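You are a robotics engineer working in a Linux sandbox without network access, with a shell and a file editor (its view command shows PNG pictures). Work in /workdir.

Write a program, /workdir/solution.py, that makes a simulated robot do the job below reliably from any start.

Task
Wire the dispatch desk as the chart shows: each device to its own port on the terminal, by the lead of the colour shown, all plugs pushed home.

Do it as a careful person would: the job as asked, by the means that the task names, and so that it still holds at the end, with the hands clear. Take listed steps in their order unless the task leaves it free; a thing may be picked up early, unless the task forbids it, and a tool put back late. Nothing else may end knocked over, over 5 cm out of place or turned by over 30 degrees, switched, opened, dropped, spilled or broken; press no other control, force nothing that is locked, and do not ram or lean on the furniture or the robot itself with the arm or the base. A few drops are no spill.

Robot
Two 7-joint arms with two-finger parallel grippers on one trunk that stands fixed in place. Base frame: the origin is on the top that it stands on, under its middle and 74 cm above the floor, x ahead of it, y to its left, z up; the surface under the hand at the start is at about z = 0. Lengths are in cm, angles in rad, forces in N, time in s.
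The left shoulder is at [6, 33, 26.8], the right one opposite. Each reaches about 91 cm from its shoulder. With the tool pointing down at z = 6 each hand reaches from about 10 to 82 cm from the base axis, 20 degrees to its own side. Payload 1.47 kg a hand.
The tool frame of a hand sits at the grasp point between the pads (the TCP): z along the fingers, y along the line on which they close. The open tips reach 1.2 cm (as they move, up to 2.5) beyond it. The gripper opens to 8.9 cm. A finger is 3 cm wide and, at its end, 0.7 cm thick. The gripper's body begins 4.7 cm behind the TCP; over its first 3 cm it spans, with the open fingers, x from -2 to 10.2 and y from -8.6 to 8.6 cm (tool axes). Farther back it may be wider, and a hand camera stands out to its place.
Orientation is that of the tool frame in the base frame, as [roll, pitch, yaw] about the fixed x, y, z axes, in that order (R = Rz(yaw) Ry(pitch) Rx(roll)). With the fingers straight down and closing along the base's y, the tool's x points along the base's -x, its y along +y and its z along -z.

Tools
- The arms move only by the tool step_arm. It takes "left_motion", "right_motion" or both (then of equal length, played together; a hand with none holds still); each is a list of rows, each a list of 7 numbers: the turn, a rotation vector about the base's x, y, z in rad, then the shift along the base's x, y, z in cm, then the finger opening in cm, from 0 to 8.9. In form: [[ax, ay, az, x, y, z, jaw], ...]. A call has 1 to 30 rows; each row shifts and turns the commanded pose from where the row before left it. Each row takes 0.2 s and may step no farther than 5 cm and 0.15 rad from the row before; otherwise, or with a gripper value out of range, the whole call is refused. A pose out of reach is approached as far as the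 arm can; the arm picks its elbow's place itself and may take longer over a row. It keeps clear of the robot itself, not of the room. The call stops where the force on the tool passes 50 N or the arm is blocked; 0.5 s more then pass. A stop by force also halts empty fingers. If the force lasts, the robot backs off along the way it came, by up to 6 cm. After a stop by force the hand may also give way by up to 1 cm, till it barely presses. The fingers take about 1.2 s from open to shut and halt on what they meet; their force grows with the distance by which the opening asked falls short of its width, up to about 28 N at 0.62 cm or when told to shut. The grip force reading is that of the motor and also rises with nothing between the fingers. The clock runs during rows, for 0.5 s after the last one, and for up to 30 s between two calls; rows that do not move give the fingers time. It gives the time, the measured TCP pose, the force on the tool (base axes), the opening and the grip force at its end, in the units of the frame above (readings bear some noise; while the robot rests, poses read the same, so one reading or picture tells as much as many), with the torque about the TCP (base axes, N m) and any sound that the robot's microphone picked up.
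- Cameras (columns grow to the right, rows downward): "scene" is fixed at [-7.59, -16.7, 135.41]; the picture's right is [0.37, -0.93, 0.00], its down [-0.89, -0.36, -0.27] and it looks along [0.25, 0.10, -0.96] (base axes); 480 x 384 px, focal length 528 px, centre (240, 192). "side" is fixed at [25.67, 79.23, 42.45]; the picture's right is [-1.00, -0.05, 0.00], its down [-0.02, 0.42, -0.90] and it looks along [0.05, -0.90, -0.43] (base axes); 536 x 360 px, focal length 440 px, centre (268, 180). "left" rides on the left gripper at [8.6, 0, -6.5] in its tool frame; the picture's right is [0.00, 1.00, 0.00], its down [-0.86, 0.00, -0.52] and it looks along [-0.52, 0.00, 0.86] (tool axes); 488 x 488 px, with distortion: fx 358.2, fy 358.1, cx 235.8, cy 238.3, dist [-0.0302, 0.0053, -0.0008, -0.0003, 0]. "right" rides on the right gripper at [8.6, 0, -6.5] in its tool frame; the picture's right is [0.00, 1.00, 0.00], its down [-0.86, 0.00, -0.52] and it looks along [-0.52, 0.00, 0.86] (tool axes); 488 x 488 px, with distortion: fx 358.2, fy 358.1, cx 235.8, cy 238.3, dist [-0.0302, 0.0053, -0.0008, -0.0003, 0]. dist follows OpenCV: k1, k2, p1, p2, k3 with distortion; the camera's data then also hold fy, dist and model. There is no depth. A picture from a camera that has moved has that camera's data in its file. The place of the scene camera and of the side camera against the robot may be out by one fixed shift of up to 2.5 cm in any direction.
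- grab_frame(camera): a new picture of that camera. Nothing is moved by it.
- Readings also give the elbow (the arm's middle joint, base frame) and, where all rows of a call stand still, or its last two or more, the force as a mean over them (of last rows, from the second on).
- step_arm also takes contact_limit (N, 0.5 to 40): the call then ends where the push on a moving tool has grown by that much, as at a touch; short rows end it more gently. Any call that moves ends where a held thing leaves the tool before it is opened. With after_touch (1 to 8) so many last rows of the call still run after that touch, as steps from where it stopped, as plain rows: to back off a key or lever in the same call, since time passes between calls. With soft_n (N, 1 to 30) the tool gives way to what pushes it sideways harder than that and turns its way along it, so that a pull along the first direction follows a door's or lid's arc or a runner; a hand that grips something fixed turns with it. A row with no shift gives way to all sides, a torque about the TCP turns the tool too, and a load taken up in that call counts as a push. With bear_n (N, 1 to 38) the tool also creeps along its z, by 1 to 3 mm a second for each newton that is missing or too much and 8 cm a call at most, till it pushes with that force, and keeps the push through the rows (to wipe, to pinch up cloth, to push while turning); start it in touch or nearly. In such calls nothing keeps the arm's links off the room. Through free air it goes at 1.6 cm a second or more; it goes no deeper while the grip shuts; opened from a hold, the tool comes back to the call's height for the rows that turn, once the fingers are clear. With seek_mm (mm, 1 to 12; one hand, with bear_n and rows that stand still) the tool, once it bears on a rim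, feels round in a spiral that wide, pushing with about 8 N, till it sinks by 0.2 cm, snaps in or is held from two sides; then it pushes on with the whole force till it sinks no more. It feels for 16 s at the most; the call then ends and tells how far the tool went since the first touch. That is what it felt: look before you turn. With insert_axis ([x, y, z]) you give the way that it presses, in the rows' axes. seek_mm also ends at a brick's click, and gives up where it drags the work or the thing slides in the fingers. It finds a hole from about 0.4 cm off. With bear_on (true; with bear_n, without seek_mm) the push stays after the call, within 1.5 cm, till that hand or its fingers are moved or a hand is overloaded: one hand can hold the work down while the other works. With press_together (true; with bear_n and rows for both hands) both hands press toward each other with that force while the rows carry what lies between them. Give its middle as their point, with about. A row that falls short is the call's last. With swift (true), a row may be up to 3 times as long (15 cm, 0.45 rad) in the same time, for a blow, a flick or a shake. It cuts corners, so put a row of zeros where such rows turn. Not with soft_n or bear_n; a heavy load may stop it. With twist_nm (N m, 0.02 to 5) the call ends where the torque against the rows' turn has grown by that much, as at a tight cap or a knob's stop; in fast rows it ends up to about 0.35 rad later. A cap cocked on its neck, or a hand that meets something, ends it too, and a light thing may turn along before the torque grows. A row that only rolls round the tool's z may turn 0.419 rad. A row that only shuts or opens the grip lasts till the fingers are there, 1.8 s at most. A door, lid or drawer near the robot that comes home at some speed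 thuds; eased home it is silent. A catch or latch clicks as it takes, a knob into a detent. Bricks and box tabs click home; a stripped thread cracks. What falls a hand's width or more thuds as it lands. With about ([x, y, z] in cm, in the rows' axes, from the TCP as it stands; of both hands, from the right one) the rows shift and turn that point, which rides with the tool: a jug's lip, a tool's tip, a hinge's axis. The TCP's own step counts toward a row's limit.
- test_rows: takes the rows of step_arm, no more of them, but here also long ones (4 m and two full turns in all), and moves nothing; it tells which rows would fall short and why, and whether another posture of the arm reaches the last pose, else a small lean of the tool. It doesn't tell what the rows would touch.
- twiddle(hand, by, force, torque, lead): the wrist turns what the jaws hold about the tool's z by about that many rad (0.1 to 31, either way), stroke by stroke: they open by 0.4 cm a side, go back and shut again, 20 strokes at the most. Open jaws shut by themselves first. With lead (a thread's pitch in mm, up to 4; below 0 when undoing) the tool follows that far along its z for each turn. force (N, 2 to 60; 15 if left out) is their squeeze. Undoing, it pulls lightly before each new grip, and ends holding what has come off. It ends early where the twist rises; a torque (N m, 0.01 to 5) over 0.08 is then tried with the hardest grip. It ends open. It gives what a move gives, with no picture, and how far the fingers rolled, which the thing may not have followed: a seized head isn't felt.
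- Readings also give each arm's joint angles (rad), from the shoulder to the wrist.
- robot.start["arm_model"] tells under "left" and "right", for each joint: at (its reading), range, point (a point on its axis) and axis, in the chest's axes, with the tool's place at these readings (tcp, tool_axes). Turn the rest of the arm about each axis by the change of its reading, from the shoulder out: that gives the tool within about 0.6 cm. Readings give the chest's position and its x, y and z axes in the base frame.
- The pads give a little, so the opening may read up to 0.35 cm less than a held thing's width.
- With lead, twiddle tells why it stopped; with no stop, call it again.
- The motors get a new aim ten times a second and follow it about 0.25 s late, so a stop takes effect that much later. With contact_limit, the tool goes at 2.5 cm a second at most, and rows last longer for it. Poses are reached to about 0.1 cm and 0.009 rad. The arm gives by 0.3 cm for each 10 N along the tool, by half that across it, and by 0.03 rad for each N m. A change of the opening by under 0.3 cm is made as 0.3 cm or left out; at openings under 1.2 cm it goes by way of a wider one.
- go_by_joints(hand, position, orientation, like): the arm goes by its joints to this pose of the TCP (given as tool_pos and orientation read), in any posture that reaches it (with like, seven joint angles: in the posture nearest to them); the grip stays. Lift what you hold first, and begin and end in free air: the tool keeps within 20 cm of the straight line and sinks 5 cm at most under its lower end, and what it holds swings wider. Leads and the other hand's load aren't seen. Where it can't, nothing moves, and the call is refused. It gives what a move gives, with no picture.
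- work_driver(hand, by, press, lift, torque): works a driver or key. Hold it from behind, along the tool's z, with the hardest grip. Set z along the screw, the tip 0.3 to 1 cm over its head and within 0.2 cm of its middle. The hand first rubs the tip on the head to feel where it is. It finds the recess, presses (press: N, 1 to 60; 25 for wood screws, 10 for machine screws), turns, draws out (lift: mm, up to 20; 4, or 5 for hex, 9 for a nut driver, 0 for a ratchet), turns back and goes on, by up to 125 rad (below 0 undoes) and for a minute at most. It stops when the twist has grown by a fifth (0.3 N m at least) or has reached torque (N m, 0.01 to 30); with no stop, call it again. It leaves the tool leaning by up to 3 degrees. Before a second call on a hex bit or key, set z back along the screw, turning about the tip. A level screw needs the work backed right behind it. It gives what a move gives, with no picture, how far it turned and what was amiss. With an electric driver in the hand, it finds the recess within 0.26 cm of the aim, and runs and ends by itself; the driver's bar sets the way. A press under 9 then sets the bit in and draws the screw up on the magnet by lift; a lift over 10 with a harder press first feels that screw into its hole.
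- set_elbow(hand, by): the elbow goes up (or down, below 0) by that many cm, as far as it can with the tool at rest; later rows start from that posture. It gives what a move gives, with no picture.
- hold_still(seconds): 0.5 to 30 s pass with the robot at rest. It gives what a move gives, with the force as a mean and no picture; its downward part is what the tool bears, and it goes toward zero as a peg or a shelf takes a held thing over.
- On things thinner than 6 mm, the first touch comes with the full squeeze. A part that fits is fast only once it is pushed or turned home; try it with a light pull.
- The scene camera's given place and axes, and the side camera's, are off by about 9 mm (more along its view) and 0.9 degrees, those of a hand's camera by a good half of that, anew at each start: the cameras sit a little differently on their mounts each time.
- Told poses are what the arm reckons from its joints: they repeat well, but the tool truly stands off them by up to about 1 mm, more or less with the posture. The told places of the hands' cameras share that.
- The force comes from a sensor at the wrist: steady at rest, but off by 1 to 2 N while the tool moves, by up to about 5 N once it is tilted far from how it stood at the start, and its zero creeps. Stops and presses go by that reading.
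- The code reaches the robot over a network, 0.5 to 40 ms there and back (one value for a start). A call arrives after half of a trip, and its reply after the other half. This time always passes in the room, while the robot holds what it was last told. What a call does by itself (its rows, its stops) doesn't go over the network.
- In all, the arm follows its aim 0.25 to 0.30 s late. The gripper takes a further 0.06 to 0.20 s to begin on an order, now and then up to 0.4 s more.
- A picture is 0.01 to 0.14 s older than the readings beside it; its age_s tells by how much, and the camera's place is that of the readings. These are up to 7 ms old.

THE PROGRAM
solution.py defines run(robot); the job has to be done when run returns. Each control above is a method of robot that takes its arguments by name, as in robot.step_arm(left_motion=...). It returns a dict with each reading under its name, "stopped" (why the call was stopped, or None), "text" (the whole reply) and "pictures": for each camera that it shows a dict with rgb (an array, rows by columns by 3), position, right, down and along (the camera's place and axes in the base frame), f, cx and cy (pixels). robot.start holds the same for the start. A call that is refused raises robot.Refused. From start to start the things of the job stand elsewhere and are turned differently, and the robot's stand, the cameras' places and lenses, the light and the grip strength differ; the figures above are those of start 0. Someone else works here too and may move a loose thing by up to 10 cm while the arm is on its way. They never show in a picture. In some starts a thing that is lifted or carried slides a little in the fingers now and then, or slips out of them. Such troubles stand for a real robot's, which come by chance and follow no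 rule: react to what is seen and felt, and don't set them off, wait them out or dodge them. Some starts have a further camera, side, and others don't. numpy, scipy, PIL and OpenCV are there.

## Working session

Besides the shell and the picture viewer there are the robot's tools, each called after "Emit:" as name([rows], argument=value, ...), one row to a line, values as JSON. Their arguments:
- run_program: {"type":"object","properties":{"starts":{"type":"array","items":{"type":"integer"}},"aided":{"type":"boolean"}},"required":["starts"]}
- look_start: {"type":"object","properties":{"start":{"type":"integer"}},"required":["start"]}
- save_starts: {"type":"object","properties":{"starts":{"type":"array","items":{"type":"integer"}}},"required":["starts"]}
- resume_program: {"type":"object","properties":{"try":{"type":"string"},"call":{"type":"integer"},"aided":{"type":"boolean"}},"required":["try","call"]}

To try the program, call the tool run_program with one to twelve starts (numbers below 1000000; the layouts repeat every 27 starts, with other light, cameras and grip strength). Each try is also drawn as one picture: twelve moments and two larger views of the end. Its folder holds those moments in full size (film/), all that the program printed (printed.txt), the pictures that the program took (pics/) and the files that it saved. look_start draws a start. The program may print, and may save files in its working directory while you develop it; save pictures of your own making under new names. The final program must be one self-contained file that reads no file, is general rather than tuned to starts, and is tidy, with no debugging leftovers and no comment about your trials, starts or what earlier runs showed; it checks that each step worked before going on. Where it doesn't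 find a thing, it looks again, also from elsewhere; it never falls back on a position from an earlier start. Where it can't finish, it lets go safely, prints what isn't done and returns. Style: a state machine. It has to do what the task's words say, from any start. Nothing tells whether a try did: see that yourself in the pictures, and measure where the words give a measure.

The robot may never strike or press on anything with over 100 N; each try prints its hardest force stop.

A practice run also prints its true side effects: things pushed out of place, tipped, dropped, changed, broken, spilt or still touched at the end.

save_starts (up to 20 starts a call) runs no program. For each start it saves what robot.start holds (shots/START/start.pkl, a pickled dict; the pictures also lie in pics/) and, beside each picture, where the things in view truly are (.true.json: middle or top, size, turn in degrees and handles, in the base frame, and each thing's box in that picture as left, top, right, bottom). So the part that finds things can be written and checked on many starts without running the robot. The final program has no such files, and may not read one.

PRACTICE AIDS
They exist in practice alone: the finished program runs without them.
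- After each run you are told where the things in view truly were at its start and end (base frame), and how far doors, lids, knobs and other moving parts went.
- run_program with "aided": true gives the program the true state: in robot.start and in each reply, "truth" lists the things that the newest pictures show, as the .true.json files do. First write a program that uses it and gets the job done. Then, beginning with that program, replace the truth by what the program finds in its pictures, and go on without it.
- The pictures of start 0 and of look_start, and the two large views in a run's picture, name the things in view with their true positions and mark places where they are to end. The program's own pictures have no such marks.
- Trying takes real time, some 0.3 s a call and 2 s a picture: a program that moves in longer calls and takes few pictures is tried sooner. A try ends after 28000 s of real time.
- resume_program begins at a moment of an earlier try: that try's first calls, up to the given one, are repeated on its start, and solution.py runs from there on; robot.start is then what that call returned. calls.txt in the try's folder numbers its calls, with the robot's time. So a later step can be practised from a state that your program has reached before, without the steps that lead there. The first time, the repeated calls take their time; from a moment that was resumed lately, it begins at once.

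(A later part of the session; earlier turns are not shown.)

```bash
cd /workdir; cat src/h_job.py
```

```text
# ------------------------------------------------------------------------------ state machine

HOVER = 7.0              # height above a grip from which it is checked by eye
PLAN_LIMIT = 70
HARD_PUSH = 38.0
EDGE_WIDTH = 1.635       # a gripped plug that reads less lies on its narrow side


class State(Enum):
    SURVEY = "survey"        # find the sockets
    CHART = "chart"          # read which colour goes where
    LOOK = "look"            # find the leads
    PLAN = "plan"            # choose the next grip and carry, and go above it
    APPROACH = "approach"    # check the grip from close by
    GRIP = "grip"
    CARRY = "carry"
    PUT_DOWN = "put_down"
    TURN = "turn"            # roll over a plug that lies the wrong way up for its socket
    AIM = "aim"              # see how the plug sits in the fingers and line it up
    INSERT = "insert"
    RELEASE = "release"
    CHECK = "check"          # look at plugs that should be home
    PRESS = "press"          # take a new grip on a plug that is partly in and push it home
    FINISH = "finish"        # clear the hands and tell what is done


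def survey_pose(x, y):
    """A pose for looking at the devices' fronts; far out to the side it turns to keep the wrist at ease."""
    return pose([x, y, 15.0], np.sign(y) * np.radians(0.85) * max(0.0, abs(y) - BASE["left"][1]), np.radians(15))


def look_pose(hand, x, y, lean):
    """A pose for looking down at the desk, turned so that the arm stays out of the picture."""
    bearing = np.arctan2(y - BASE[hand][1], x - BASE[hand][0])
    return pose([x, y, 27.0], SIDE[hand] * max(0.0, SIDE[hand] * bearing + np.radians(15)), np.radians(lean))


class Job:
    def __init__(self, robot):
        self.rig = Rig(robot)
        self.rounds = dict.fromkeys(State, 0)
        self.fronts = []         # views of the devices' fronts
        self.row = None
        self.leads = []
        self.move = None
        self.taken = None        # the pose in which the fingers were shut
        self.held = None         # the gripped plug, in the tool's frame
        self.setbacks = []
        self.doubtful = []       # filled sockets that wait for a check
        self.pressing = None

    def run(self):
        state = State.SURVEY
        while state:
            state = getattr(self, state.value)()

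    def again(self, state, limit):
        """Count one more round of a state; False once the limit is used up."""
        self.rounds[state] += 1
        return self.rounds[state] < limit

    def setback(self, weight, at_grip=False):
        """Remember that the present move failed, so that others are preferred."""
        self.setbacks.append(Setback(self.move, weight, at_grip))

    def hands_in_turn(self):
        """The hands, first the one that stands nearer to the other's side."""
        return sorted(HANDS, key=lambda hand: SIDE[hand] * self.rig.aim[hand][1])

    # -- finding things

    def survey(self):
        rig, attempt = self.rig, self.rounds[State.SURVEY]
        rig.jaw = dict.fromkeys(HANDS, 6.5)
        views = {hand: [] for hand in HANDS}
        for y in np.linspace(54, 6, 5) + (0, 5, -4)[attempt]:
            goals = {hand: survey_pose(33.0 - attempt, y - 30 + 30 * SIDE[hand]) for hand in HANDS}
            for hand in HANDS:
                if not views[hand]:
                    rig.travel(hand, goals[hand])
            rig.move({hand: [goal] for hand, goal in goals.items()})
            for hand in HANDS:
                views[hand].append(rig.look(hand))
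        for hand in HANDS:
            mount, quality = calibrate_mount(views[hand])
            if quality > 0.5:
                rig.mount[hand] = mount
                self.fronts += views[hand]
        self.row = Row(locate_sockets(self.fronts)) if self.fronts else None
        if self.row and split_row(self.row.sockets):
            return State.CHART
        return State.SURVEY if self.again(State.SURVEY, 3) else State.FINISH

    def chart(self):
        rig, (ports, devices) = self.rig, split_row(self.row.sockets)
        stands = ((0, 0, 30, 37), (4, 3, 30, 42), (2, -4, 33, 33), (7, 0, 27, 47))
        back, aside, height, lean = stands[self.rounds[State.CHART]]
        y = ports[len(ports) // 2].place[1] + aside
        hand = "left" if y > -5 else "right"
        rig.park(OTHER[hand])
        rig.go(hand, pose([self.row.face_x - back, y, height], 0.0, np.radians(lean)), JAW_WIDE)
        chart = read_chart(rig.look(hand), self.row.face_x)
        if chart and assign_colours(ports, devices, chart):
            return State.LOOK
        return State.CHART if self.again(State.CHART, len(stands)) else State.FINISH

    def look(self):
        rig, stands = self.rig, ((14, 0, -20), (16, 6, -27), (11, -6, -14))
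        back, aside, lean = stands[self.rounds[State.LOOK]]
        rig.jaw = dict.fromkeys(HANDS, JAW_WIDE)
        views = []
        for out in (13, 30, 47):
            goals = {hand: look_pose(hand, self.row.face_x - back, self.row.middle + aside + SIDE[hand] * out, lean)
                     for hand in HANDS}
            for hand in [] if views else self.hands_in_turn():
                rig.travel(hand, goals[hand])
            rig.move({hand: [goal] for hand, goal in goals.items()})
            views += [rig.look(hand) for hand in HANDS]
        desk = DeskMap(views, self.row)
        found = [desk.find_lead(colour, self.row.of(colour)) for colour in COLOURS]
        self.leads = [lead for lead in found if lead]
        missing = [colour for colour, lead in zip(COLOURS, found)
                   if not lead and not all(socket.filled for socket in self.row.of(colour))]
        if missing and self.again(State.LOOK, len(stands)):
            return State.LOOK
        self.rounds[State.LOOK] = 0
        return State.PLAN

    def plan(self):
        moves = Planner(self.row, self.leads, self.setbacks).moves()
        if not moves or not self.again(State.PLAN, PLAN_LIMIT):
            return State.FINISH
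        rig, best = self.rig, moves[0]
        rig.park(OTHER[best.hand])
        arrived = rig.travel(best.hand, best.grip)
        for self.move in moves if arrived else []:
            if (self.move.cost < best.cost + 1 and self.move.hand == best.hand and np.allclose(self.move.grip, best.grip)
                    and rig.reaches(best.hand, [best.grip, *self.move.carry, self.move.ending])):
                return State.APPROACH
        self.move = best
        self.setback(1.0, at_grip=not arrived)
        return State.PLAN

    # -- taking and carrying

    def approach(self):
        rig, move = self.rig, self.move
        rig.jaw[move.hand] = GRIP_JAW
        if rig.move({move.hand: [moved(move.grip, z=HOVER)] * 2}):
            self.setback(1.0, at_grip=True)
            return State.LOOK
        view = rig.look(move.hand)
        if move.plug:
            self.held = fit_plug([view], move.lead.colour, move.plug, (0.35, 0.35, 0.1, 0.02, 0.06, 0.08))
            shift = np.r_[(self.held.centre - move.plug.centre)[:2], wrap(self.held.heading - move.plug.heading)]
            there = self.held.quality > 0.45 and np.linalg.norm(shift[:2]) < 1.0
        else:
            shift = cable_offset(view, move.lead.colour, move.spot)
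            there = shift is not None
        if not there:
            self.setback(0.6, at_grip=True)
            return State.LOOK
        move.spot = move.spot + shift
        return State.GRIP

    def take(self, hand, grip, allowed):
        """Come down to a grip and shut the fingers, unless the hand is held up by more than is allowed."""
        rig = self.rig
        rig.move({hand: [moved(grip, z=2.5), grip]}, stride=0.5, contact_limit=4)
        short = rig.measured(hand)[2] - grip[2]
        if short > allowed:
            return False
        # The lower finger of a rolled hand rises as it shuts, so the hand can go deeper.
        settle = -0.9 * abs(np.sin(grip[5])) if short < 0.25 and grip[5] else 0.12 * (short > 0.15)
        if settle:
            rig.move({hand: [moved(rig.aim[hand], z=settle)]})
        rig.set_jaw(hand, 0.0)
        rig.wait(hand, 2)
        self.taken = rig.measured(hand)
        return True

    def grip(self):
        move = self.move
        if not (self.take(move.hand, move.grip, 0.6 if move.plug else 0.2) and self.holding()):
            self.setback(0.8, at_grip=True)
            return State.RELEASE
        if move.plug:
            axes = tool_axes(*self.taken[3:])
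            self.held = Plug((self.held.centre - self.taken[:3]) @ axes, axes.T @ self.held.axes)
        return State.CARRY

    def holding(self):
        width = self.rig.opening(self.move.hand)
        return 1.45 < width < (2.25 if self.move.style.get("roll") else 1.85) if self.move.plug else 0.12 < width < 0.6

    def carry(self):
        rig, move, hand = self.rig, self.move, self.move.hand
        stopped = rig.move({hand: move.carry}, stride=0.5, contact_limit=6)
        if not self.holding():
            self.setback(0.2)
            return State.RELEASE
        if stopped:
            self.setback(1.0)
            pull = rig.force(hand)
            rig.move({hand: [moved(rig.aim[hand], *(1.5 * pull / max(np.linalg.norm(pull), 3.0)))]}, stride=0.5)
            return State.PUT_DOWN
        self.rounds[State.AIM] = 0
        if move.socket:
            return State.AIM
        self.setback(0.2)
        return State.TURN if move.turn_for else State.PUT_DOWN

    def put_down(self):
        rig, move, hand = self.rig, self.move, self.move.hand
        now = rig.aim[hand]
        if move.socket and now[0] > self.row.face_x - 10 and abs(now[3]) < 0.8:
            side = 1 if move.socket is self.row.of(move.lead.colour)[0] else -1
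            rest = pose([self.row.face_x - 12, now[1] - 3 * side, self.taken[2] + LIFT], 0.8 * side, self.taken[4])
            rig.move({hand: [moved(now, x=-2.0), rest]}, stride=0.5, contact_limit=6)
        low = pose([*rig.aim[hand][:2], self.taken[2] + 0.12], rig.aim[hand][3], *self.taken[4:])
        low = next((moved(low, x=-back) for back in range(9) if hand_room(moved(low, x=-back), self.row) > 0.4), low)
        rig.move({hand: [np.r_[low[:2], rig.aim[hand][2], low[3:]], low]}, stride=0.5, contact_limit=4)
        return State.RELEASE

    def turn(self):
        rig, move, hand = self.rig, self.move, self.move.hand
        rig.move({hand: [moved(move.ending, z=LIFT - 1), move.ending]}, stride=0.5, contact_limit=6)
        rolled = abs(rig.measured(hand)[5] - move.ending[5]) < 0.1
        rig.set_jaw(hand, 1.5)
        rig.wait(hand, 2)
        away = moved(rig.aim[hand], *(-2.0 * tool_axes(*rig.aim[hand][3:])[:, 2]))
        rig.move({hand: [away, pose(away[:3] + HOVER * UP, away[3])]}, stride=0.6)
        if rolled:
            move.turn_for.misses, move.turn_for.turns = 0, (-move.turn,)
        else:
            self.setback(1.0)
        return State.LOOK

    def release(self):
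        rig, hand = self.rig, self.move.hand
        self.let_go(hand)
        if "pop" in rig.heard or all(socket.filled for socket in self.row.sockets):
            self.doubtful = [socket for socket in self.row.sockets if socket.filled]
        rig.heard = ""
        return State.CHECK if self.doubtful else State.LOOK

    def let_go(self, hand):
        self.rig.set_jaw(hand, GRIP_JAW - 0.2)
        self.rig.wait(hand, 1)
        self.rig.move({hand: [moved(self.rig.aim[hand], z=HOVER)]}, stride=1.2)

    # -- plugging in

    def plug_pose(self, gap):
        """The tool pose that holds the plug level and in line with its socket, its body gap from the device."""
        lean = np.arctan2(self.held.axes[2, 0], -self.held.axes[0, 0])
        centre = self.move.socket.place - [BODY_HALF[0] + gap, 0, 0]
        return pose(centre - tool_axes(0.0, lean) @ self.held.centre, 0.0, lean)

    def plug_gap(self):
        """How far the held plug's body stands from the device."""
        return self.plug_pose(0.0)[0] - self.rig.measured(self.move.hand)[0]

    def push_hard(self, hand):
        """Push the gripped plug straight on, slowly, until the arm meets firm resistance."""
        rig = self.rig
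        if not rig.move({hand: [moved(rig.aim[hand], x=3.55)]}, stride=0.12, contact_limit=HARD_PUSH):
            rig.move({hand: [rig.measured(hand)]})

    def aim(self):
        rig, move, hand = self.rig, self.move, self.move.hand
        stopped = rig.move({hand: [self.plug_pose(AIM_GAP)] * 2}, stride=0.5, contact_limit=6)
        if not self.holding():
            return State.RELEASE
        view = rig.look(hand)
        centre = self.held.centre * [1, 0, 1]
        guess = Plug(view.from_tool(centre), view.tool_axes @ tool_axes(0.0, self.plug_pose(0.0)[4]).T)
        seen = fit_gripped_plug(view, move.lead.colour, guess)
        self.held = Plug((seen.centre - view.tool_place) @ view.tool_axes * [1, 0, 1], view.tool_axes.T @ seen.axes)
        if stopped or seen.quality < 0.35 or not np.radians(1) < self.plug_pose(0.0)[4] < np.radians(30):
            self.setback(0.3)
            return State.PUT_DOWN
        return State.INSERT

    def insert(self):
        rig, socket, hand = self.rig, self.move.socket, self.move.hand
        nose, heard = NOSE_LENGTH[socket.kind], len(rig.heard)
        on_edge = socket.kind != "round" and rig.opening(hand) < EDGE_WIDTH
        rig.move({hand: [self.plug_pose(AIM_GAP - 1.0), self.plug_pose(nose + 0.35)]}, stride=0.5, contact_limit=6)
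        if self.plug_gap() < nose + 0.8:
            rig.wait(hand, 5, bear_n=25, seek_mm=5 + 2 * self.rounds[State.AIM], insert_axis=[1, 0, 0])
        entered = "it sank" in rig.heard[heard:] and self.holding() and self.plug_gap() < nose - 0.15
        if entered and "snap" not in rig.heard[heard:]:
            self.push_hard(hand)
        socket.snapped = "snap" in rig.heard[heard:]
        socket.filled = socket.snapped or (entered and self.plug_gap() < nose - 0.4)
        if socket.filled:
            if not socket.snapped:
                self.doubtful.append(socket)
            return State.RELEASE
        if not self.holding():
            self.setback(0.3)
            return State.RELEASE
        rig.move({hand: [moved(rig.aim[hand], x=-2.0)]}, stride=0.5)
        if not on_edge and self.again(State.AIM, 3):
            return State.AIM
        socket.misses += 2 if on_edge else socket.kind != "round"
        self.setback(0.3)
        return State.PUT_DOWN

    def check(self):
        rig, socket = self.rig, self.doubtful.pop(0)
        hand = "left" if socket.place[1] > 0 else "right"
        rig.park(OTHER[hand])
        for back, aside, lean in ((4.0, 0.0, 0), (6.0, -2.0 * SIDE[hand], 8)):
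            goal = pose([self.row.face_x - back, socket.place[1] + aside, 16.0], 0.0, np.radians(lean))
            if abs(rig.aim[hand][2] - goal[2]) > 0.5 or rig.move({hand: [goal] * 2}):
                rig.go(hand, goal, 6.5)
            seen = fit_plug([rig.look(hand)], socket.colour, seated_plug(socket), (0.35, 0.1, 0.08, 0.02, 0.05, 0.05))
            if seen.quality > 0.6:
                break
        gap = seated_plug(socket).centre[0] - seen.centre[0]
        if seen.quality < 0.35:
            socket.filled = socket.snapped = False
        elif (gap > 0.4 or not socket.snapped) and socket.presses < 3:
            self.pressing = hand, socket, max(gap, 0.0)
            return State.PRESS
        else:
            socket.snapped = gap < 0.4
        if self.doubtful:
            return State.CHECK
        return State.FINISH if all(socket.filled for socket in self.row.sockets) else State.LOOK

    def press(self):
        rig, (hand, socket, gap) = self.rig, self.pressing
        spot = np.r_[seated_plug(socket).centre[:2] - [gap, 0], 0.0]
        goal = grip_poses(spot, GRIP_LEAN, floor=socket.place[2] - 1.3, back=(1.2, 3.3, 1.2)[socket.presses])
        socket.presses += 1
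        rig.jaw[hand] = GRIP_JAW - 0.2
        rig.move({hand: [moved(goal, z=HOVER)] * 2})
        heard = len(rig.heard)
        if self.take(hand, goal, 0.3):
            self.push_hard(hand)
        self.let_go(hand)
        socket.snapped = "snap" in rig.heard[heard:]
        self.doubtful.insert(0, socket)
        return State.CHECK

    # -- ending

    def finish(self):
        for hand in self.hands_in_turn():
            self.rig.park(hand)
        if not self.row or not all(socket.colour for socket in self.row.sockets):
            print("Not done: the sockets or the chart could not be made out, so nothing is wired.")
        elif all(socket.snapped for socket in self.row.sockets):
            print("All plugs are home.")
        else:
            print("Not done: no plug is home in the sockets for", ", ".join(
                f"{socket.colour} at y = {socket.place[1]:.0f}" for socket in self.row.sockets if not socket.snapped))


def run(robot):
    Job(robot).run()
```

```bash
cd /workdir; cat src/d_sockets.py src/e_leads.py
```

```text
# ------------------------------------------------------------------------------------ sockets

@dataclass(eq=False)
class Socket:
    place: np.ndarray
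    kind: str
    colour: str = ""
    filled: bool = False
    snapped: bool = False
    presses: int = 0
    misses: int = 0          # how often its plug would not go in since it was last turned over
    turns: tuple = (1, -1)   # the ways in which its plug may be rolled next


@dataclass
class Row:
    """The row of devices, known by its sockets from left to right."""
    sockets: list

    @property
    def face_x(self):
        return np.median([socket.place[0] for socket in self.sockets])

    @property
    def span(self):
        return self.sockets[-1].place[1] - 6.0, self.sockets[0].place[1] + 7.0

    @property
    def middle(self):
        return np.mean(self.span)

    def of(self, colour):
        return [socket for socket in self.sockets if socket.colour == colour]


def socket_sightings(view, face_x, middle_y, half_span):
    """Dark openings of a socket's size on the devices' fronts, as (point, kind, contrast)."""
    cell = 0.04
    ys, zs = np.arange(middle_y - half_span, middle_y + half_span, cell), np.arange(1.0, 6.5, cell)
    grid = np.stack(np.broadcast_arrays(face_x, ys[None], zs[:, None]), -1)
    grey = view.warp(view.rgb.astype(np.float32).mean(2), grid)
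    shade = np.log(grey + 15)
    scores = []
    for kind, (width, height) in SOCKET_SIZE.items():
        inner = 0.6 if kind == "round" else 0.8
        size = [int(inner * side / cell) // 2 * 2 + 1 for side in (width, height)]
        inside = cv2.blur(shade, size)
        spread = np.sqrt(np.maximum(cv2.blur(shade ** 2, size) - inside ** 2, 0))
        beside, above = cv2.blur(shade, (5, size[1])), cv2.blur(shade, (size[0], 5))
        across, up = int((width / 2 + 0.22) / cell), int((height / 2 + 0.22) / cell)
        around = np.min([np.roll(beside, across, 1), np.roll(beside, -across, 1),
                         np.roll(above, up, 0), np.roll(above, -up, 0)], 0)
        scores.append(around - inside - spread)
    usable = cv2.erode(view.warp(view.clear_of_fingers(), grid), np.ones((37, 49)), borderValue=0)
    best = np.max(scores, 0) * usable
    found = []
    for row, col in np.argwhere((best > 0.12) & (best == ndimage.maximum_filter(best, (25, 45)))):
        kind = list(SOCKET_SIZE)[np.argmax([score[row, col] for score in scores])]
        centre = np.array([col, row], float)
        for axis, side in enumerate(SOCKET_SIZE[kind]):
            spots = np.arange(-6, 6.1, 0.5)
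            band = np.linspace(-0.2, 0.2, 7) * SOCKET_SIZE[kind][1 - axis] / cell
            edges = []
            for sign in (1, -1):
                out, across = sign * np.eye(2)[axis], np.eye(2)[1 - axis]
                uv = centre + (side / 2 / cell + spots)[None, :, None] * out + band[:, None, None] * across
                slope = ndimage.gaussian_filter1d(sample(grey, uv).mean(0), 2.5, order=1, mode="nearest")
                edges.append(sign * edge_offsets(slope[None], spots)[0][0])
            centre[axis] += np.mean(edges)
        point = np.array([face_x, ys[0] + centre[0] * cell, zs[0] + centre[1] * cell])
        found.append((point, kind, best[row, col]))
    return found


def locate_sockets(views):
    """The sockets that the views show, from left to right, by stereo along the row of devices."""
    face_x = np.mean([view.onto_plane(view.centre, 2, 3.0)[0] for view in views])
    for search in (7.0, 1.0):
        seen = [(view.place, point, kind, contrast) for view in views
                for point, kind, contrast in socket_sightings(view, face_x, view.place[1], 14.0)]
        if len(seen) < 2:
            return []
        eyes, points, kinds, contrasts = (np.array(column) for column in zip(*seen))

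        def on_face(x):
            return eyes + (points - eyes) * ((x - eyes[:, :1]) / (points - eyes)[:, :1])

        def agreement(x):
            gaps = np.linalg.norm((on_face(x)[:, None] - on_face(x)[None]) * [0, 1, 0.5], axis=2)
            return np.sum(np.exp(-(gaps / 0.25) ** 2) * (kinds[:, None] == kinds[None]))

        face_x = max(face_x + np.arange(-search, search, 0.02), key=agreement)
    points = on_face(face_x)
    level = max(points[:, 2], key=lambda z: contrasts @ (np.abs(points[:, 2] - z) < 0.25))
    unused = np.abs(points[:, 2] - level) < 0.5
    sockets = []
    for index in np.argsort(-contrasts):
        if unused[index]:
            same = unused & (np.abs(points[:, 1] - points[index, 1]) < 1.0)
            unused &= ~same
            kind = max(SOCKET_SIZE, key=lambda name: contrasts[same & (kinds == name)].sum())
            sockets.append((contrasts[same].sum(), Socket(np.median(points[same], 0), kind)))
    strongest = sorted(sockets, key=lambda entry: -entry[0])[:2 * len(COLOURS)]
    return sorted((socket for _, socket in strongest), key=lambda socket: -socket.place[1])


def split_row(sockets):
    """The terminal's evenly spaced ports and the devices' sockets, or None if the row isn't whole."""
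    count = len(COLOURS)
    for first in range(len(sockets) - count + 1):
        ports = sockets[first:first + count]
        gaps = -np.diff([port.place[1] for port in ports])
        devices = sockets[:first] + sockets[first + count:]
        if np.all(np.abs(gaps - PORT_PITCH) < 0.5) and sorted(s.kind for s in ports) == sorted(s.kind for s in devices):
            return ports, devices
    return None


# ------------------------------------------------------------------------------ colours, chart

HUES = {"red": (2, 20), "yellow": (47, 20), "green": (135, 38), "blue": (220, 30)}
TINTS = {"red": (1, -0.6, -0.4), "yellow": (0.4, 0.6, -1), "green": (-0.6, 1, -0.4),
         "blue": (-0.8, -0.2, 1), "white": (0.2, 0.3, 0.5)}


def balanced(view):
    """The picture with the colour cast of its mostly grey background taken out."""
    rgb = view.rgb.astype(np.float32)
    lit = rgb[::4, ::4][rgb[::4, ::4].min(2) > 55] if rgb.min(2).max() > 55 else rgb.reshape(-1, 3) + 1
    cast = np.median(lit / lit.mean(1, keepdims=True), 0)
    return rgb / cast


def colour_maps(view):
    """For each colour of lead, how much each pixel looks like it, from 0 to 1."""
    rgb = cv2.GaussianBlur(balanced(view), (0, 0), 0.6)
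    hue = cv2.cvtColor(rgb, cv2.COLOR_RGB2HSV)[..., 0]
    saturation = (rgb.max(2) - rgb.min(2)) / (rgb.max(2) + 25)
    vivid = np.clip((saturation - 0.16) / 0.2, 0, 1)
    maps = {colour: vivid * (np.abs((hue - middle + 180) % 360 - 180) < width)
            for colour, (middle, width) in HUES.items()}
    pale = rgb.min(2)
    desk = cv2.medianBlur(np.clip(rgb.mean(2), 0, 255).astype(np.uint8), 61).astype(np.float32)
    maps["white"] = np.clip((pale / (desk + 1) - 1.06) / 0.16, 0, 1) * (1 - vivid)
    return maps


def read_chart(view, face_x):
    """The chart's coloured lines, in the order of their devices and in the order of their ports."""
    rows, cols = np.mgrid[:view.rgb.shape[0], :view.rgb.shape[1]]
    spots = view.onto_plane(np.stack([cols, rows], -1), 0, face_x + 22)
    maps = colour_maps(view)
    on_chart = (view.clear_of_fingers(0.0) > 0) & (spots[..., 2] > 3)
    tops, feet = {}, {}
    for colour in HUES:
        labels, count = ndimage.label((maps[colour] > 0.6) & on_chart)
        sizes = np.bincount(labels.ravel(), minlength=count + 1)
        sizes[0] = 0
        line = spots[sizes[labels] >= max(40, 0.15 * sizes.max())]
        if len(line) == 0 or np.ptp(line[:, 2]) < 4:
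            return None
        tops[colour] = np.median(line[line[:, 2] > line[:, 2].max() - 0.8], 0)
        feet[colour] = np.median(line[line[:, 2] < line[:, 2].min() + 0.8], 0)
    for ends in (tops, feet):
        if np.ptp([end[2] for end in ends.values()]) > 2.0:
            return None
    return [sorted(HUES, key=lambda colour: -ends[colour][1]) for ends in (tops, feet)]


def assign_colours(ports, devices, chart):
    """Give each socket its lead's colour; the round ones take the chart's one white line."""
    for sockets, order in zip((devices, ports), chart):
        others = [socket for socket in sockets if socket.kind != "round"]
        if len(others) != len(order):
            return False
        for socket in sockets:
            socket.colour = "white"
        for socket, colour in zip(others, order):
            socket.colour = colour
    kinds = {port.colour: port.kind for port in ports}
    return all(device.kind == kinds[device.colour] for device in devices)


# -------------------------------------------------------------------------------------- plugs

@dataclass
class Plug:
    """The body of a plug; the columns of axes point along its nose, to its left and up."""
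    centre: np.ndarray
    axes: np.ndarray
    quality: float = 0.0
    socket: Socket = None

    @property
    def heading(self):
        return np.arctan2(self.axes[1, 0], self.axes[0, 0])

    def changed(self, change):
        """The plug shifted and turned by a change given in its own axes."""
        return Plug(self.centre + self.axes @ change[:3],
                    self.axes @ Rotation.from_rotvec(change[3:]).as_matrix())


def seated_plug(socket):
    return Plug(socket.place - [BODY_HALF[0], 0, 0], np.eye(3), 1.0, socket)


def body_outline(plug, view):
    """Points on the outline of a plug's body in its own axes, and their normals in the picture."""
    eye = (view.place - plug.centre) @ plug.axes
    inner = BODY_HALF - BODY_ROUNDING
    points, normals = [], []
    for along in range(3):
        first, second = (along + 1) % 3, (along + 2) % 3
        for signs in ((1, 1), (1, -1), (-1, 1), (-1, -1)):
            corner, out = np.zeros(3), np.zeros(3)
            corner[[first, second]] = signs * inner[[first, second]]
            facing = signs * (eye - corner)[[first, second]]
            if facing[0] * facing[1] >= 0:
                continue
            out[[first, second]] = signs * np.abs(facing[::-1]) / np.linalg.norm(facing)
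            shares = np.linspace(-0.9, 0.9, int(10 * inner[along]) + 2)
            line = corner + BODY_ROUNDING * out + np.outer(shares * inner[along], np.eye(3)[along])
            if along == 1 and corner[0] < 0:
                line = line[np.abs(line[:, 1]) > 0.33]
            uv = view.project(plug.centre + line @ plug.axes.T)
            run = (uv[-1] - uv[0]) / max(np.linalg.norm(uv[-1] - uv[0]), 1e-6)
            normal = np.array([-run[1], run[0]])
            normal *= np.sign(normal @ (uv[0] - view.project(plug.centre)))
            points.append(line)
            normals.append(np.tile(normal, (len(line), 1)))
    return np.vstack(points), np.vstack(normals)


def fit_plug(views, colour, guess, spread):
    """Fit a plug's body to its outline in the views.

    spread says how far the guess may be out: along, across, up, roll, pitch, yaw.
    """
    spread = np.array(spread, float)
    tints = [cv2.GaussianBlur(balanced(view) @ np.float32(TINTS[colour]), (0, 0), 0.7) for view in views]
    masks = [view.clear_of_fingers(-0.03) for view in views]
    scales = [view.focal[0] / np.linalg.norm(view.place - guess.centre) for view in views]
    trials = np.random.default_rng(0).uniform(-2, 2, (2500, 6)) * spread
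    turns = Rotation.from_rotvec(trials[:, 3:]).as_matrix()
    score = np.zeros(len(trials))
    for view, tint, scale in zip(views, tints, scales):
        points, normals = (part[::2] for part in body_outline(guess, view))
        uv = view.project(guess.centre + (trials[:, None, :3] + points @ turns.transpose(0, 2, 1)) @ guess.axes.T)
        drop = sample(tint, uv - 0.22 * scale * normals, 0) - sample(tint, uv + 0.22 * scale * normals, 0)
        score += np.tanh(drop / 50).mean(1)
    change = trials[np.argmax(score / len(views) - 0.01 * np.sum((trials / spread) ** 2, 1))]
    for reach in (0.35, 0.25, 0.15):
        plug, seen = guess.changed(change), []
        for view, tint, mask, scale in zip(views, tints, masks, scales):
            points, normals = body_outline(plug, view)
            uv = view.project(plug.centre + points @ plug.axes.T)
            spots = np.arange(-1, 1.01, 0.5 / max(reach * scale, 2)) * max(reach * scale, 2)
            profile = sample(tint, uv[:, None] + spots[:, None] * normals[:, None])
            offsets, peaks = edge_offsets(-np.gradient(profile, axis=1), spots)
            shown = sample(mask, uv, 0) > 0
            seen.append((points, uv + offsets[:, None] * normals, normals, shown, shown & (peaks > 1.2)))

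        def misfit(params):
            body = guess.changed(params)
            gaps = np.concatenate([np.sum((view.project(body.centre + points @ body.axes.T) - found) * normals, 1)[good]
                                   / max(0.2 * reach * scale, 0.6)
                                   for view, scale, (points, found, normals, _, good) in zip(views, scales, seen)])
            return np.r_[np.sign(gaps) * np.sqrt(np.log1p(gaps ** 2)), params / spread]

        fit = least_squares(misfit, change, x_scale=spread, max_nfev=20)
        change = fit.x
    plug = guess.changed(change)
    plug.quality = np.sum(np.abs(fit.fun[:-6]) < 1.0) / max(sum(entry[3].sum() for entry in seen), 20)
    return plug


def fit_gripped_plug(view, colour, guess):
    """Fit a plug that sits between the fingers, where it can only slide and tilt.

    In the hand's shade a white plug is as grey as what lies behind it, so it is fitted to the
    three edges that run across it, whichever side of them is brighter.
    """
    if colour != "white":
        return fit_plug([view], colour, guess, (0.3, 0.02, 0.25, 0.01, 0.08, 0.02))
    shade = np.log(cv2.GaussianBlur(view.rgb.astype(np.float32), (0, 0), 0.7) + 10)
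    coarse, fine = np.linspace(-3, 3, 19), np.linspace(-3, 3, 49)
    trials = np.stack(np.meshgrid(coarse, 0, fine, 0, coarse, 0), -1).reshape(-1, 6)
    changes = trials * [0.3, 0, 0.25, 0, 0.09, 0]
    turns = Rotation.from_rotvec(changes[:, 3:]).as_matrix()
    contrasts = []
    for along, up in ((1.39, 0.78), (-1.44, 0.74), (-1.43, -0.75)):
        edge = np.array([(along, sign * aside, up) for sign in (1, -1) for aside in (0.43, 0.5, 0.58, 0.65)])
        uv = view.project(guess.centre + (changes[:, None, :3] + edge @ turns.transpose(0, 2, 1)) @ guess.axes.T)
        step = np.linalg.norm([np.mean(sample(channel, uv + [0, 1.5]) - sample(channel, uv - [0, 1.5]), 1)
                               for channel in cv2.split(shade)], axis=0)
        contrasts.append(step / (step + 0.08))
    best = np.argmax(np.sum(contrasts, 0) - 0.15 * np.log1p(trials ** 2 / 2).sum(1))
    plug = guess.changed(changes[best] - [0, 0, 0.08, 0, 0, 0])
    plug.quality = np.mean(contrasts, 0)[best]
    return plug


# -------------------------------------------------------------------------------------- leads

@dataclass
class Lead:
    """A lead as seen: the plugs for its left and right socket, the way between them, and what lies on it."""
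    colour: str
    plugs: list
    path: np.ndarray
    under: set = field(default_factory=set)

    @property
    def loose_ends(self):
        return [end for end in (0, 1) if self.plugs[end].socket is None]

    @property
    def seated_ends(self):
        return [end for end in (0, 1) if self.plugs[end].socket is not None]

    @property
    def done(self):
        return not self.loose_ends

    @property
    def length(self):
        return np.linalg.norm(np.diff(self.path, axis=0), axis=1).sum()

    @property
    def solid(self):
        """Points all along the cable and round the plugs' bodies."""
        rim = np.array([(along, aside, 0.6) for along in np.linspace(-1.3, 2.3, 7) for aside in (-0.6, 0.6)])
        return np.vstack([self.path, *(plug.centre + rim @ plug.axes.T for plug in self.plugs)])


def cable_offset(view, colour, spot):
    """The sideways shift that brings a spot (x, y, heading) onto the cable, or None if none is near."""
    across = np.arange(-1.0, 1.01, 0.1)
    points = (np.r_[spot[:2], 0.3] + np.linspace(-1.2, 1.2, 9)[:, None, None] * unit(spot[2])
              + across[:, None] * unit(spot[2] + np.pi / 2))
    shown = sample(colour_maps(view)[colour], view.project(points))
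    if np.mean(shown.max(1) > 0.4) < 0.7:
        return None
    return np.average(across, weights=shown.sum(0)) * unit(spot[2] + np.pi / 2)


class DeskMap:
    """The desk top from above, pieced together from views, as one map for each colour."""

    CELL = 0.1

    def __init__(self, views, row):
        self.views = views
        self.origin = np.array([-8.0, row.middle - 75.0])
        self.grid = np.stack(np.meshgrid(np.arange(580), np.arange(1500), indexing="ij"), -1) * self.CELL + self.origin
        self.maps = [colour_maps(view) for view in views]
        self.masks = [self.desk_mask(view, row) for view in views]
        self.cables, self.source = self.layer(CABLE_RADIUS)
        self.bodies, _ = self.layer(1.3)

    @staticmethod
    def desk_mask(view, row):
        """Where the view shows the desk rather than the fingers, the devices or the robot's feet."""
        mask = view.clear_of_fingers()
        ring = np.array([unit(angle) for angle in np.linspace(0, 2 * np.pi, 16)])
        solids = [np.stack(np.meshgrid([row.face_x - 0.15, row.face_x + 25], row.span, [0, 12]), -1).reshape(-1, 3)]
        for foot, radius in FEET:
            solids.append(np.vstack([np.r_[foot, z] + (radius + 0.4) * ring for z in range(0, 33, 4)]))
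        for corners in solids:
            corners = corners[(corners - view.place) @ view.axes[2] > 3]
            if len(corners) > 2:
                local = (corners - view.place) @ view.axes.T
                uv = local[:, :2] / local[:, 2:] * view.focal * 0.99 + view.centre
                cv2.fillConvexPoly(mask, cv2.convexHull(uv.astype(np.int32)), 0)
        return mask

    def layer(self, height):
        """The colour maps on a level plane, each spot taken from the view nearest to it."""
        layers = {colour: np.zeros(self.grid.shape[:2], np.float32) for colour in COLOURS}
        source, nearest = np.full(self.grid.shape[:2], -1), np.full(self.grid.shape[:2], np.inf)
        for index, (view, maps, mask) in enumerate(zip(self.views, self.maps, self.masks)):
            strip = np.s_[:, slice(*np.searchsorted(self.grid[0, :, 1], view.place[1] + np.array([-32, 32])))]
            points = np.concatenate([self.grid[strip], np.full(self.grid[strip].shape[:2] + (1,), height)], 2)
            if points.size == 0:
                continue
            uv = view.project(points).astype(np.float32)
            distance = np.linalg.norm(points - view.place, axis=2)
            better = (cv2.remap(mask, uv, None, cv2.INTER_NEAREST) > 0) & (distance < nearest[strip])
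            nearest[strip][better], source[strip][better] = distance[better], index
            for colour in COLOURS:
                layers[colour][strip][better] = cv2.remap(maps[colour], uv, None, cv2.INTER_LINEAR)[better]
        return layers, source

    def at(self, layer, points, order=1):
        return sample(layer, ((points[..., :2] - self.origin) / self.CELL)[..., ::-1], order)

    def loose_plugs(self, colour, seated):
        """Blobs of a plug's size and colour, the best first, fitted but not yet pointed."""
        layer = self.bodies[colour]
        blur = cv2.GaussianBlur(layer, (0, 0), 0.7 / self.CELL)
        body = np.stack(np.meshgrid(np.linspace(-1.4, 1.4, 15), np.linspace(-0.7, 0.7, 8)), -1).reshape(-1, 2)
        shifts = np.stack(np.meshgrid(*[np.linspace(-0.8, 0.8, 9)] * 2), -1).reshape(-1, 2)
        headings = np.radians(np.arange(0, 180, 10))
        turned = np.array([body @ spin("z", heading)[:2, :2].T for heading in headings])
        beside = np.array([(body[:15] * [1, 0] + [0, side]) @ spin("z", heading)[:2, :2].T
                           for heading in headings for side in (1.5, -1.5)]).reshape(len(headings), -1, 2)
        blobs = []
        for spot in self.grid[(blur > 0.36) & (blur == cv2.dilate(blur, np.ones((25, 25))))]:
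            centres = (spot + shifts)[:, None, None]
            score = self.at(layer, centres + turned).mean(2) - 0.5 * self.at(layer, centres + beside).mean(2)
            shift, turn = np.unravel_index(score.argmax(), score.shape)
            centre = np.r_[spot + shifts[shift], BODY_HALF[2]]
            if score.max() > 0.45 and all(np.linalg.norm((centre - plug.centre)[:2]) > 3.5 for plug in seated):
                blobs.append((score.max(), Plug(centre, spin("z", headings[turn]))))
        plugs = []
        for score, guess in sorted(blobs, key=lambda blob: -blob[0])[:4]:
            plug = fit_plug(self.views_of(guess.centre), colour, guess, (0.2, 0.2, 0.12, 0.02, 0.06, 0.08))
            plug.quality = (plug.quality + score) / 2
            if plug.quality > 0.45 and all(np.linalg.norm(plug.centre - other.centre) > 1.4 for other in plugs):
                plugs.append(plug)
        return sorted(plugs, key=lambda plug: -plug.quality)

    def views_of(self, point):
        """The two nearest views that show a point."""
        def rank(view):
            return np.linalg.norm(view.place - point) + 100 * (sample(view.clear_of_fingers(0.4), view.project(point[None]), 0)[0] == 0)
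        return sorted(self.views, key=rank)[:2]

    def heights(self, points, seated):
        """How high a cable runs at the points, given its seated plugs."""
        heights = np.full(points.shape[:-1], CABLE_RADIUS)
        for plug in seated:
            distance = np.linalg.norm(points - plug.centre[:2] + [BOOT_END, 0], axis=-1)
            heights = np.maximum(heights, plug.centre[2] * np.exp(-(distance / SAG_LENGTH) ** 2))
        return heights

    def shown(self, colour, points):
        """How much points in space look like a colour, each in the view that is nearest to it."""
        sources, values = self.at(self.source, points, 0), np.zeros(len(points))
        for index, view in enumerate(self.views):
            values[sources == index] = sample(self.maps[index][colour], view.project(points[sources == index]))
        return values

    def trace(self, colour, seated, start, end=None):
        """The cable's way from start to end or as far as it shows, and the share of it that shows."""
        own = cv2.resize(self.cables[colour], None, fx=0.5, fy=0.5, interpolation=cv2.INTER_AREA)
        grid = self.grid[::2, ::2] + self.CELL / 2
        heights = self.heights(grid, seated)
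        aloft = heights > CABLE_RADIUS
        own[aloft] = self.shown(colour, np.c_[grid[aloft], heights[aloft]])
        hidden = np.max([*self.cables.values(), self.source < 0], 0)[::2, ::2]
        cost = 1 / (0.03 + 0.12 * hidden + own)
        index = np.arange(cost.size).reshape(cost.shape)
        links = [(index[:-1], index[1:], 1.0), (index[:, :-1], index[:, 1:], 1.0),
                 (index[:-1, :-1], index[1:, 1:], 1.414), (index[:-1, 1:], index[1:, :-1], 1.414)]
        heads, tails = (np.concatenate([link[side].ravel() for link in links]) for side in (0, 1))
        lengths = np.concatenate([np.full(link[0].size, link[2]) for link in links])
        graph = sparse.csr_matrix((lengths * (cost.flat[heads] + cost.flat[tails]), (heads, tails)), (cost.size,) * 2)

        def cell(point):
            return np.ravel_multi_index(((point[:2] - self.origin) / (2 * self.CELL)).astype(int), cost.shape, "clip")

        first = cell(start)
        costs, before = dijkstra(graph, False, first, return_predecessors=True)
        before[first] = first
        steps, ancestor = (index.ravel() != first) * 1, before
        for _ in range(10):
            steps, ancestor = steps + steps[ancestor], ancestor[ancestor]
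        nodes = [np.argmax(steps * (own.ravel() > 0.5) * (costs < 6 * steps)) if end is None else cell(end)]
        while nodes[-1] != first:
            nodes.append(before[nodes[-1]])
        path = ndimage.gaussian_filter1d(grid.reshape(-1, 2)[nodes[::-1]], 2.5, axis=0, mode="nearest")
        return resampled(path, 0.2), np.mean(own.flat[nodes] > 0.3)

    def find_lead(self, colour, sockets):
        """The lead that belongs in the two sockets, or None. A plug that is hidden is guessed, with quality 0."""
        seated = [seated_plug(socket) for socket in sockets if socket.filled]
        plugs = seated + (self.loose_plugs(colour, seated) if len(seated) < 2 else [])
        ends = [plug.centre - BOOT_END * plug.axes[:, 0] * (plug.socket is not None) for plug in plugs]
        for other in [*range(1, len(plugs)), None] if plugs else []:
            path, shown = self.trace(colour, seated, ends[0], None if other is None else ends[other])
            if shown > 0.6 and len(path) > 80:
                break
        else:
            return None
        if other is None:
            heading = np.arctan2(*(path[-1] - path[-12])[::-1])
            plugs = [plugs[0], Plug(np.r_[path[-1], BODY_HALF[2]], spin("z", heading))]
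        else:
            plugs = [plugs[0], plugs[other]]
        path = np.c_[path, self.heights(path, seated)]
        if plugs[0].socket is sockets[1] or (not seated and plugs[0].centre[1] < plugs[1].centre[1]):
            plugs, path = plugs[::-1], path[::-1]
        under = {other for other in COLOURS if other != colour and np.any(
            (self.shown(colour, path) < 0.3) & (self.shown(other, path) > 0.6))}
        for plug, way in zip(plugs, (path, path[::-1])):
            if not plug.socket:
                way[:, 2] = np.maximum(way[:, 2], plug.centre[2] * np.exp(-(0.2 * np.arange(len(way)) / 7) ** 2))
                if (way[18] - plug.centre)[:2] @ plug.axes[:2, 0] > 0:
                    plug.axes = plug.axes * [-1, -1, 1]
        first, last = (10 if plug.socket else 20 for plug in plugs)
        boots = [plug.centre - BOOT_END * plug.axes[:, 0] for plug in plugs]
        path = np.vstack([plugs[0].centre, boots[0], path[first:-last], boots[1], plugs[1].centre])
        return Lead(colour, plugs, resampled(path, 0.25), under)


def resampled(path, spacing=None, count=None):
    """A path with evenly spaced points: about spacing apart, or so many."""
    run = np.r_[0, np.cumsum(np.linalg.norm(np.diff(path, axis=0), axis=1))]
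    marks = np.linspace(0, run[-1], count or max(2, int(round(run[-1] / spacing)) + 1))
    return np.stack([np.interp(marks, run, column) for column in path.T], 1)
```

```bash
cd /workdir; cat dev/x_log.py dev/x_run.py dev/mk_resume.py dev/build.py dev/lg.sh dev/t_move.py dev/seq.py dev/fails.py; ls runs
```

```text
# ---- development logging
import pickle, time
LOG = open('log.txt', 'w', buffering=1)
np.set_printoptions(precision=2, suppress=True, linewidth=200)
def log(*a): print(*a, file=LOG)
class Spy:
    def __init__(s, robot):
        s._r = robot; s.start = robot.start; s.Refused = robot.Refused; s.n = 0; s.last = robot.start; s.tag = ''; s.calls = 0
    def grab_frame(s, camera):
        r = s._r.grab_frame(camera=camera); s.calls += 1
        pic = dict(r['pictures'][camera])
        name = f'p{s.n:03d}_{camera}{"_" + s.tag if s.tag else ""}'; s.n += 1
        rgb = pic.pop('rgb'); pic['png'] = cv2.imencode('.png', np.asarray(rgb)[..., ::-1])[1]
        pickle.dump(dict(pic=pic, state={k: v for k, v in s.last.items() if k not in ('pictures', 'truth')}, truth=r.get('truth')), open(name + '.pkl', 'wb'))
        log('   pic', name)
        return r
    def test_rows(s, **kw):
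        s.calls += 1
        s.tested = 'refused'; r = s._r.test_rows(**kw); s.tested = r['text']
        return r
    def __getattr__(s, name):
        f = getattr(s._r, name)
        def call(**kw):
            t = time.time(); l = s.last = f(**kw); s.calls += 1
            hands = [h for h in HANDS if h + '_motion' in kw or kw.get('hand') == h]
            opts = {k: v for k, v in kw.items() if 'motion' not in k}
            for h in hands:
                ax = Rotation.from_euler('xyz', l[h + '_orientation']).as_matrix()
                hd, rl, dp = Rotation.from_matrix(ax @ tool_axes(0.0).T).as_euler('ZXY', degrees=True)
                log(f"   #{s.calls} [{l['clock']}] {name if name != 'step_arm' else ''}{h[0]} {l[h+'_tool_pos']} h{hd:.1f} l{-dp:.1f} r{rl:.1f} F{l[h+'_ft_force']} w{l[h+'_gripper_width']} q{np.round(l[h+'_joint angles'],1).tolist()} {opts or ''} {l['stopped'] or ''} ({time.time()-t:.0f}s)")
            extra = [t for t in l['text'].split('\n') if t.strip() and not t.startswith(('clock', 'left_', 'right_', 'chest', 'left joints', 'right joints'))]
            if extra: log('       ', extra)
            return l
        return call


import copy, traceback
def _wrap(name):
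    f = getattr(Job, name)
    def g(self):
        spy = self.rig.robot; spy.tag = name; t = time.time()
        log(f'== {name}')
        out = f(self) if name != 'look' or time.time() - T0 < CAP else State.FINISH
        if name == 'survey':
            pickle.dump(dict(self.rig.mount), open('mounts.pkl', 'wb')); log('   sockets', [s.place.round(2).tolist() for s in self.row.sockets] if self.row else None)
        if name == 'look':
            log('   leads', [(l.colour, round(float(l.length), 1), l.loose_ends, l.under or '', [round(float(p.quality), 2) for p in l.plugs]) for l in self.leads])
        if name == 'plan' and out == State.APPROACH:
            m = self.move
            tag = f"{m.lead.colour[0]}{'I' if m.socket else 'T' if m.turn_for else 'p' if m.plug else 'c'}{m.hand[0].upper()}{abs(round(np.degrees(m.style.get('roll', 0)))) or ''}"
            log(f'   MOVE {self.rounds[State.PLAN]} {tag} cost {m.cost:.2f} way {(m.way * [1, 1, 57.3]).round(0).tolist()} style {({k: round(float(v), 2) for k, v in m.style.items()})} lift {m.lift:.1f} clock {spy.last["clock"]} real {time.time() - T0:.0f} call {spy.calls}')
            SEQ.append(tag)
            plain = lambda l: dict(colour=l.colour, path=l.path, under=l.under, plugs=[(p.centre, p.axes, p.socket is not None) for p in l.plugs])
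            pickle.dump(dict(sockets=[dict(vars(s)) for s in self.row.sockets], leads=[plain(l) for l in self.leads], pic=spy.n, tag=tag, colour=m.lead.colour, way=m.way, shape=m.shape, cost=m.cost), open(f'm{self.rounds[State.PLAN]:02d}.pkl', 'wb'))
        EXPECT = dict(approach=['grip'], grip=['carry'], carry=['aim', 'put_down'], aim=['insert'], insert=['release'], check=['check', 'finish', 'look'], look=['plan'], plan=['approach'], survey=['chart'], chart=['look'], press=[])
        if name in EXPECT and out.value not in EXPECT[name]: SEQ.append(f'!{name}>{out.value}')
        elif name == 'insert' and not self.move.socket.snapped: SEQ.append('!nosnap')
        elif name == 'carry' and self.move.socket and out.value != 'aim': SEQ.append('!stop')
        return out
    setattr(Job, name, g)
CAP = 3600; SEQ = []; T0 = time.time()
for _s in State: _wrap(_s.value)
_fit = fit_plug
def fit_plug(views, colour, guess, spread):
    p = _fit(views, colour, guess, spread)
    if len(views) == 1:
        log('   fit', colour, 'q%.2f' % p.quality, p.centre, 'd', (p.centre - guess.centre) @ guess.axes, np.degrees(Rotation.from_matrix(guess.axes.T @ p.axes).as_rotvec()))
    return p
_grip = fit_gripped_plug
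def fit_gripped_plug(view, colour, guess):
    p = _grip(view, colour, guess)
    if colour == 'white':
        log('   fit', colour, 'q%.2f' % p.quality, p.centre, 'd', (p.centre - guess.centre) @ guess.axes, np.degrees(Rotation.from_matrix(guess.axes.T @ p.axes).as_rotvec()))
    return p
_reaches = Rig.reaches
def reaches(self, hand, path):
    ok = _reaches(self, hand, path)
    if not ok: log('   refused', hand, [(p * [1, 1, 1, 57.3, 57.3, 57.3]).round().astype(int).tolist() for p in path[-7:]], self.robot.tested[:300])
    return ok
Rig.reaches = reaches
def run(robot):
    spy = Spy(robot)
    try:
        Job(spy).run()
    except Exception:
        log(traceback.format_exc()); print(traceback.format_exc()[-400:])
    print(' '.join(SEQ), 'clock %.0f real %.0f' % (spy.last['clock'], time.time() - T0))
"""mk_resume.py RUN MOVE maxmoves 'python code using job': builds a solution.py that resumes before that move's plan"""
import sys,pickle,re,os,numpy as np
run='/workdir/runs/'+sys.argv[1]; k=int(sys.argv[2]); d=pickle.load(open(f'{run}/m{k:02d}.pkl','rb')); m=pickle.load(open(run+'/mounts.pkl','rb'))
call=int(re.search(rf'MOVE {k} .* call (\d+)',open(run+'/log.txt').read()).group(1))
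calls=[l.split() for l in open(run+'/calls.txt') if l[0].isdigit()]
call=max(int(c[0]) for c in calls if int(c[0])<=call and c[-1]=='grab_frame')
so=[{**s,'place':s['place'].tolist(),'kind':str(s['kind']),'filled':bool(s['filled']),'snapped':bool(s['snapped']),'misses':int(s.get('misses',0))} for s in d['sockets']]
code=sys.argv[4] if len(sys.argv)>4 else 'pass'
open('/workdir/dev/x_res.py','w').write(f'''
PLAN_LIMIT = {int(sys.argv[3])+1}
def _resume(job):
    job.rig.mount = {{h: np.array(v) for h, v in { {h:m[h].tolist() for h in ('left','right')} }.items()}}
    pickle.dump(dict(job.rig.mount), open('mounts.pkl', 'wb'))
    job.row = Row([Socket(**{{**s, 'place': np.array(s['place'])}}) for s in {so}])
    exec({code!r}, {{**globals(), 'job': job}})
    state = State.LOOK
    while state:
        state = getattr(job, state.value)()
Job.run = _resume
''')
os.system('python3 /workdir/dev/build.py /workdir/dev/x_log.py /workdir/dev/x_run.py /workdir/dev/x_res.py'); print('resume at call',call)
"""build.py [extra files...]: concatenates src/*.py and the given dev files into solution.py"""
import sys, glob
files = sorted(glob.glob('/workdir/src/*.py')) + sys.argv[1:]
open('/workdir/solution.py', 'w').write(''.join(open(f).read() for f in files))
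#!/bin/bash
# lg.sh run move lines [skip]
f=/workdir/runs/$1/log.txt; n=$(grep -n "MOVE $2 " $f | cut -d: -f1)
sed -n "$n,\$p" $f | grep -v "pic p" | grep -v "^        \[.stopped in row [0-9]* (.* hand): the force on the tool changed" | grep -v refused | sed "s/ q\[[^]]*\]//; s/{.contact_limit.*}/CL/; s/, 'insert_axis.*}/}/; s/stopped in row \([0-9]*\) ([a-z]* hand): /STOP\1 /; s/the force on the tool changed by.*/touch/; s/  ([0-9]*s)$//; s/ style.*//; s/^ *//" | head -$3 | tail -n +${4:-1} | cut -c1-${W:-140}
"""t_move.py RUN MOVE [code]: the best moves that the present planner finds in a logged state"""
import sys,time; sys.path.insert(0,'/workdir/dev')
from seq import *
S=lib(); np.set_printoptions(precision=0,suppress=True,linewidth=200)
d,row,leads=load(S,f'/workdir/runs/{sys.argv[1]}/m{int(sys.argv[2]):02d}.pkl')
for l in leads:
    for p in l.plugs: p.quality=1.0
keep=lambda m:True
exec(sys.argv[3] if len(sys.argv)>3 else '')
t=time.time(); ms=[m for m in S.Planner(row,leads,[]).moves() if keep(m)]; seen=set()
for m in ms:
    tag=f"{m.lead.colour[0]}{'I' if m.socket else 'T' if m.turn_for else 'p' if m.plug else 'c'}{m.hand[0].upper()}"; key=(tag,tuple(m.spot[:2].round()))
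    if key not in seen and len(seen)<10: seen.add(key); print(tag,'%.2f'%m.cost,(m.way*[1,1,57.3]).round().tolist(),'roll %.0f lift %.1f'%(np.degrees(m.style.get('roll',0)),m.lift))
print('%.1fs'%(time.time()-t))
"""seq.py run first last [cols] [scale]: desk pictures before each move with the plan drawn on them"""
import sys,re; sys.path.insert(0,'/workdir/dev')
from data import *
def load(S,f):
    d=pickle.load(open(f,'rb')); so=[S.Socket(**{k:v for k,v in s.items() if k!="turn"}) for s in d["sockets"]]; row=S.Row(so); leads=[]
    for l in d['leads']:
        leads.append(S.Lead(l['colour'],[S.Plug(c,a,socket=row.of(l['colour'])[e] if st else None) for e,(c,a,st) in enumerate(l['plugs'])],l['path'],set(l['under'])))
    return d,row,leads
def looks(S,run,pic,n=6):
    m=pickle.load(open(run+'/mounts.pkl','rb'))
    fs=[f for f in sorted(glob.glob(run+'/p*_look.pkl')) if int(re.search(r'/p(\d+)_',f).group(1))<pic]
    fs.sort(key=lambda f:int(re.search(r'/p(\d+)_',f).group(1)))
    return [view(S,f,m) for f in fs[-n:]]
def desk(S,run,k,res=0.2,marks=True):
    d,row,leads=load(S,f'{run}/m{k:02d}.pkl'); im,px=draw_desk(S,looks(S,run,d['pic']),[],row.middle,res)
    if marks:
        cv2.polylines(im,[np.array([px(p) for p in d['way']])],False,(255,0,255),1); cv2.circle(im,px(d['way'][0]),7,(255,0,255),1)
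        for p in d['shape']: cv2.circle(im,px(p),1,(0,0,0),-1)
    miss=''.join(c[0] for c in S.COLOURS if c not in [l.colour for l in leads])
    return im[5:,20:-20],f"{k} {d['tag']} {d['cost']:.1f} {'-'+miss if miss else ''}"
if __name__=='__main__':
    S=lib(); run='/workdir/runs/'+sys.argv[1]; ks=[k for k in range(int(sys.argv[2]),int(sys.argv[3])+1) if os.path.exists(f'{run}/m{k:02d}.pkl')]
    res=float(sys.argv[5]) if len(sys.argv)>5 else 0.2
    ims,labs=zip(*[desk(S,run,k,res) for k in ks]); montage([i.copy() for i in ims],int(sys.argv[4]) if len(sys.argv)>4 else 3,1.0,'/workdir/dev/v/m.png',labels=labs)
"""fails.py runprefix kind: log excerpts of moves in which a state ended unexpectedly"""
import sys,glob,re
kind=sys.argv[2]
def clean(l):
    l=re.sub(r' q\[[^]]*\]','',l); l=re.sub(r"\{'contact_limit': ([0-9.]+)\}",r'CL\1',l); l=re.sub(r"\{'hand'.*?\]\}",'',l); l=re.sub(r", 'insert_axis.*?\}",'}',l)
    l=re.sub(r'stopped in row (\d+) \(\w+ hand\): ',r'STOP\1 ',l); l=re.sub(r'the force on the tool changed by.*','touch',l); l=re.sub(r' +\(\d+s\)$','',l); l=re.sub(r' clock \d.*','',l); l=re.sub(r'#\d+ \[[0-9.]+\] ','',l)
    return l.strip()[:int(sys.argv[3]) if len(sys.argv)>3 else 170]
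for f in sorted(glob.glob(f'/workdir/runs/{sys.argv[1]}*/log.txt')):
    for blk in open(f).read().split('   MOVE ')[1:]:
        states=re.findall(r'^== (\w+)',blk,re.M); seq=' '.join(states)
        if re.search(kind,seq):
            lines=blk.split('\n== look')[0].split('\n')
            print('##',f.split('/')[-2],clean(lines[0]))
            for l in lines[1:]:
                if l.startswith('== release'): 
                    if 'press' not in kind: break
                if 'pic p' in l: print('  ',l.strip()[4:]); continue
                if l.startswith('==') or "['stopped in row" in l: continue
                print('  ',clean(l))
003_start0
004_start0
004_start27
004_start54
005_start0
006_start0
007_start0
007_start108
007_start135
007_start27
007_start54
007_start81
008_start0
009_start1
009_start10
009_start11
009_start12
009_start2
009_start3
009_start4
009_start5
009_start6
009_start7
009_start8
009_start9
010_start0
010_start6
011_start10
011_start11
011_start3
011_start9
012_start0
013_start0
014_start13
014_start14
014_start15
014_start16
014_start17
014_start30
014_start36
014_start38
015_start17
016_start17
017_start17
018_start17
```

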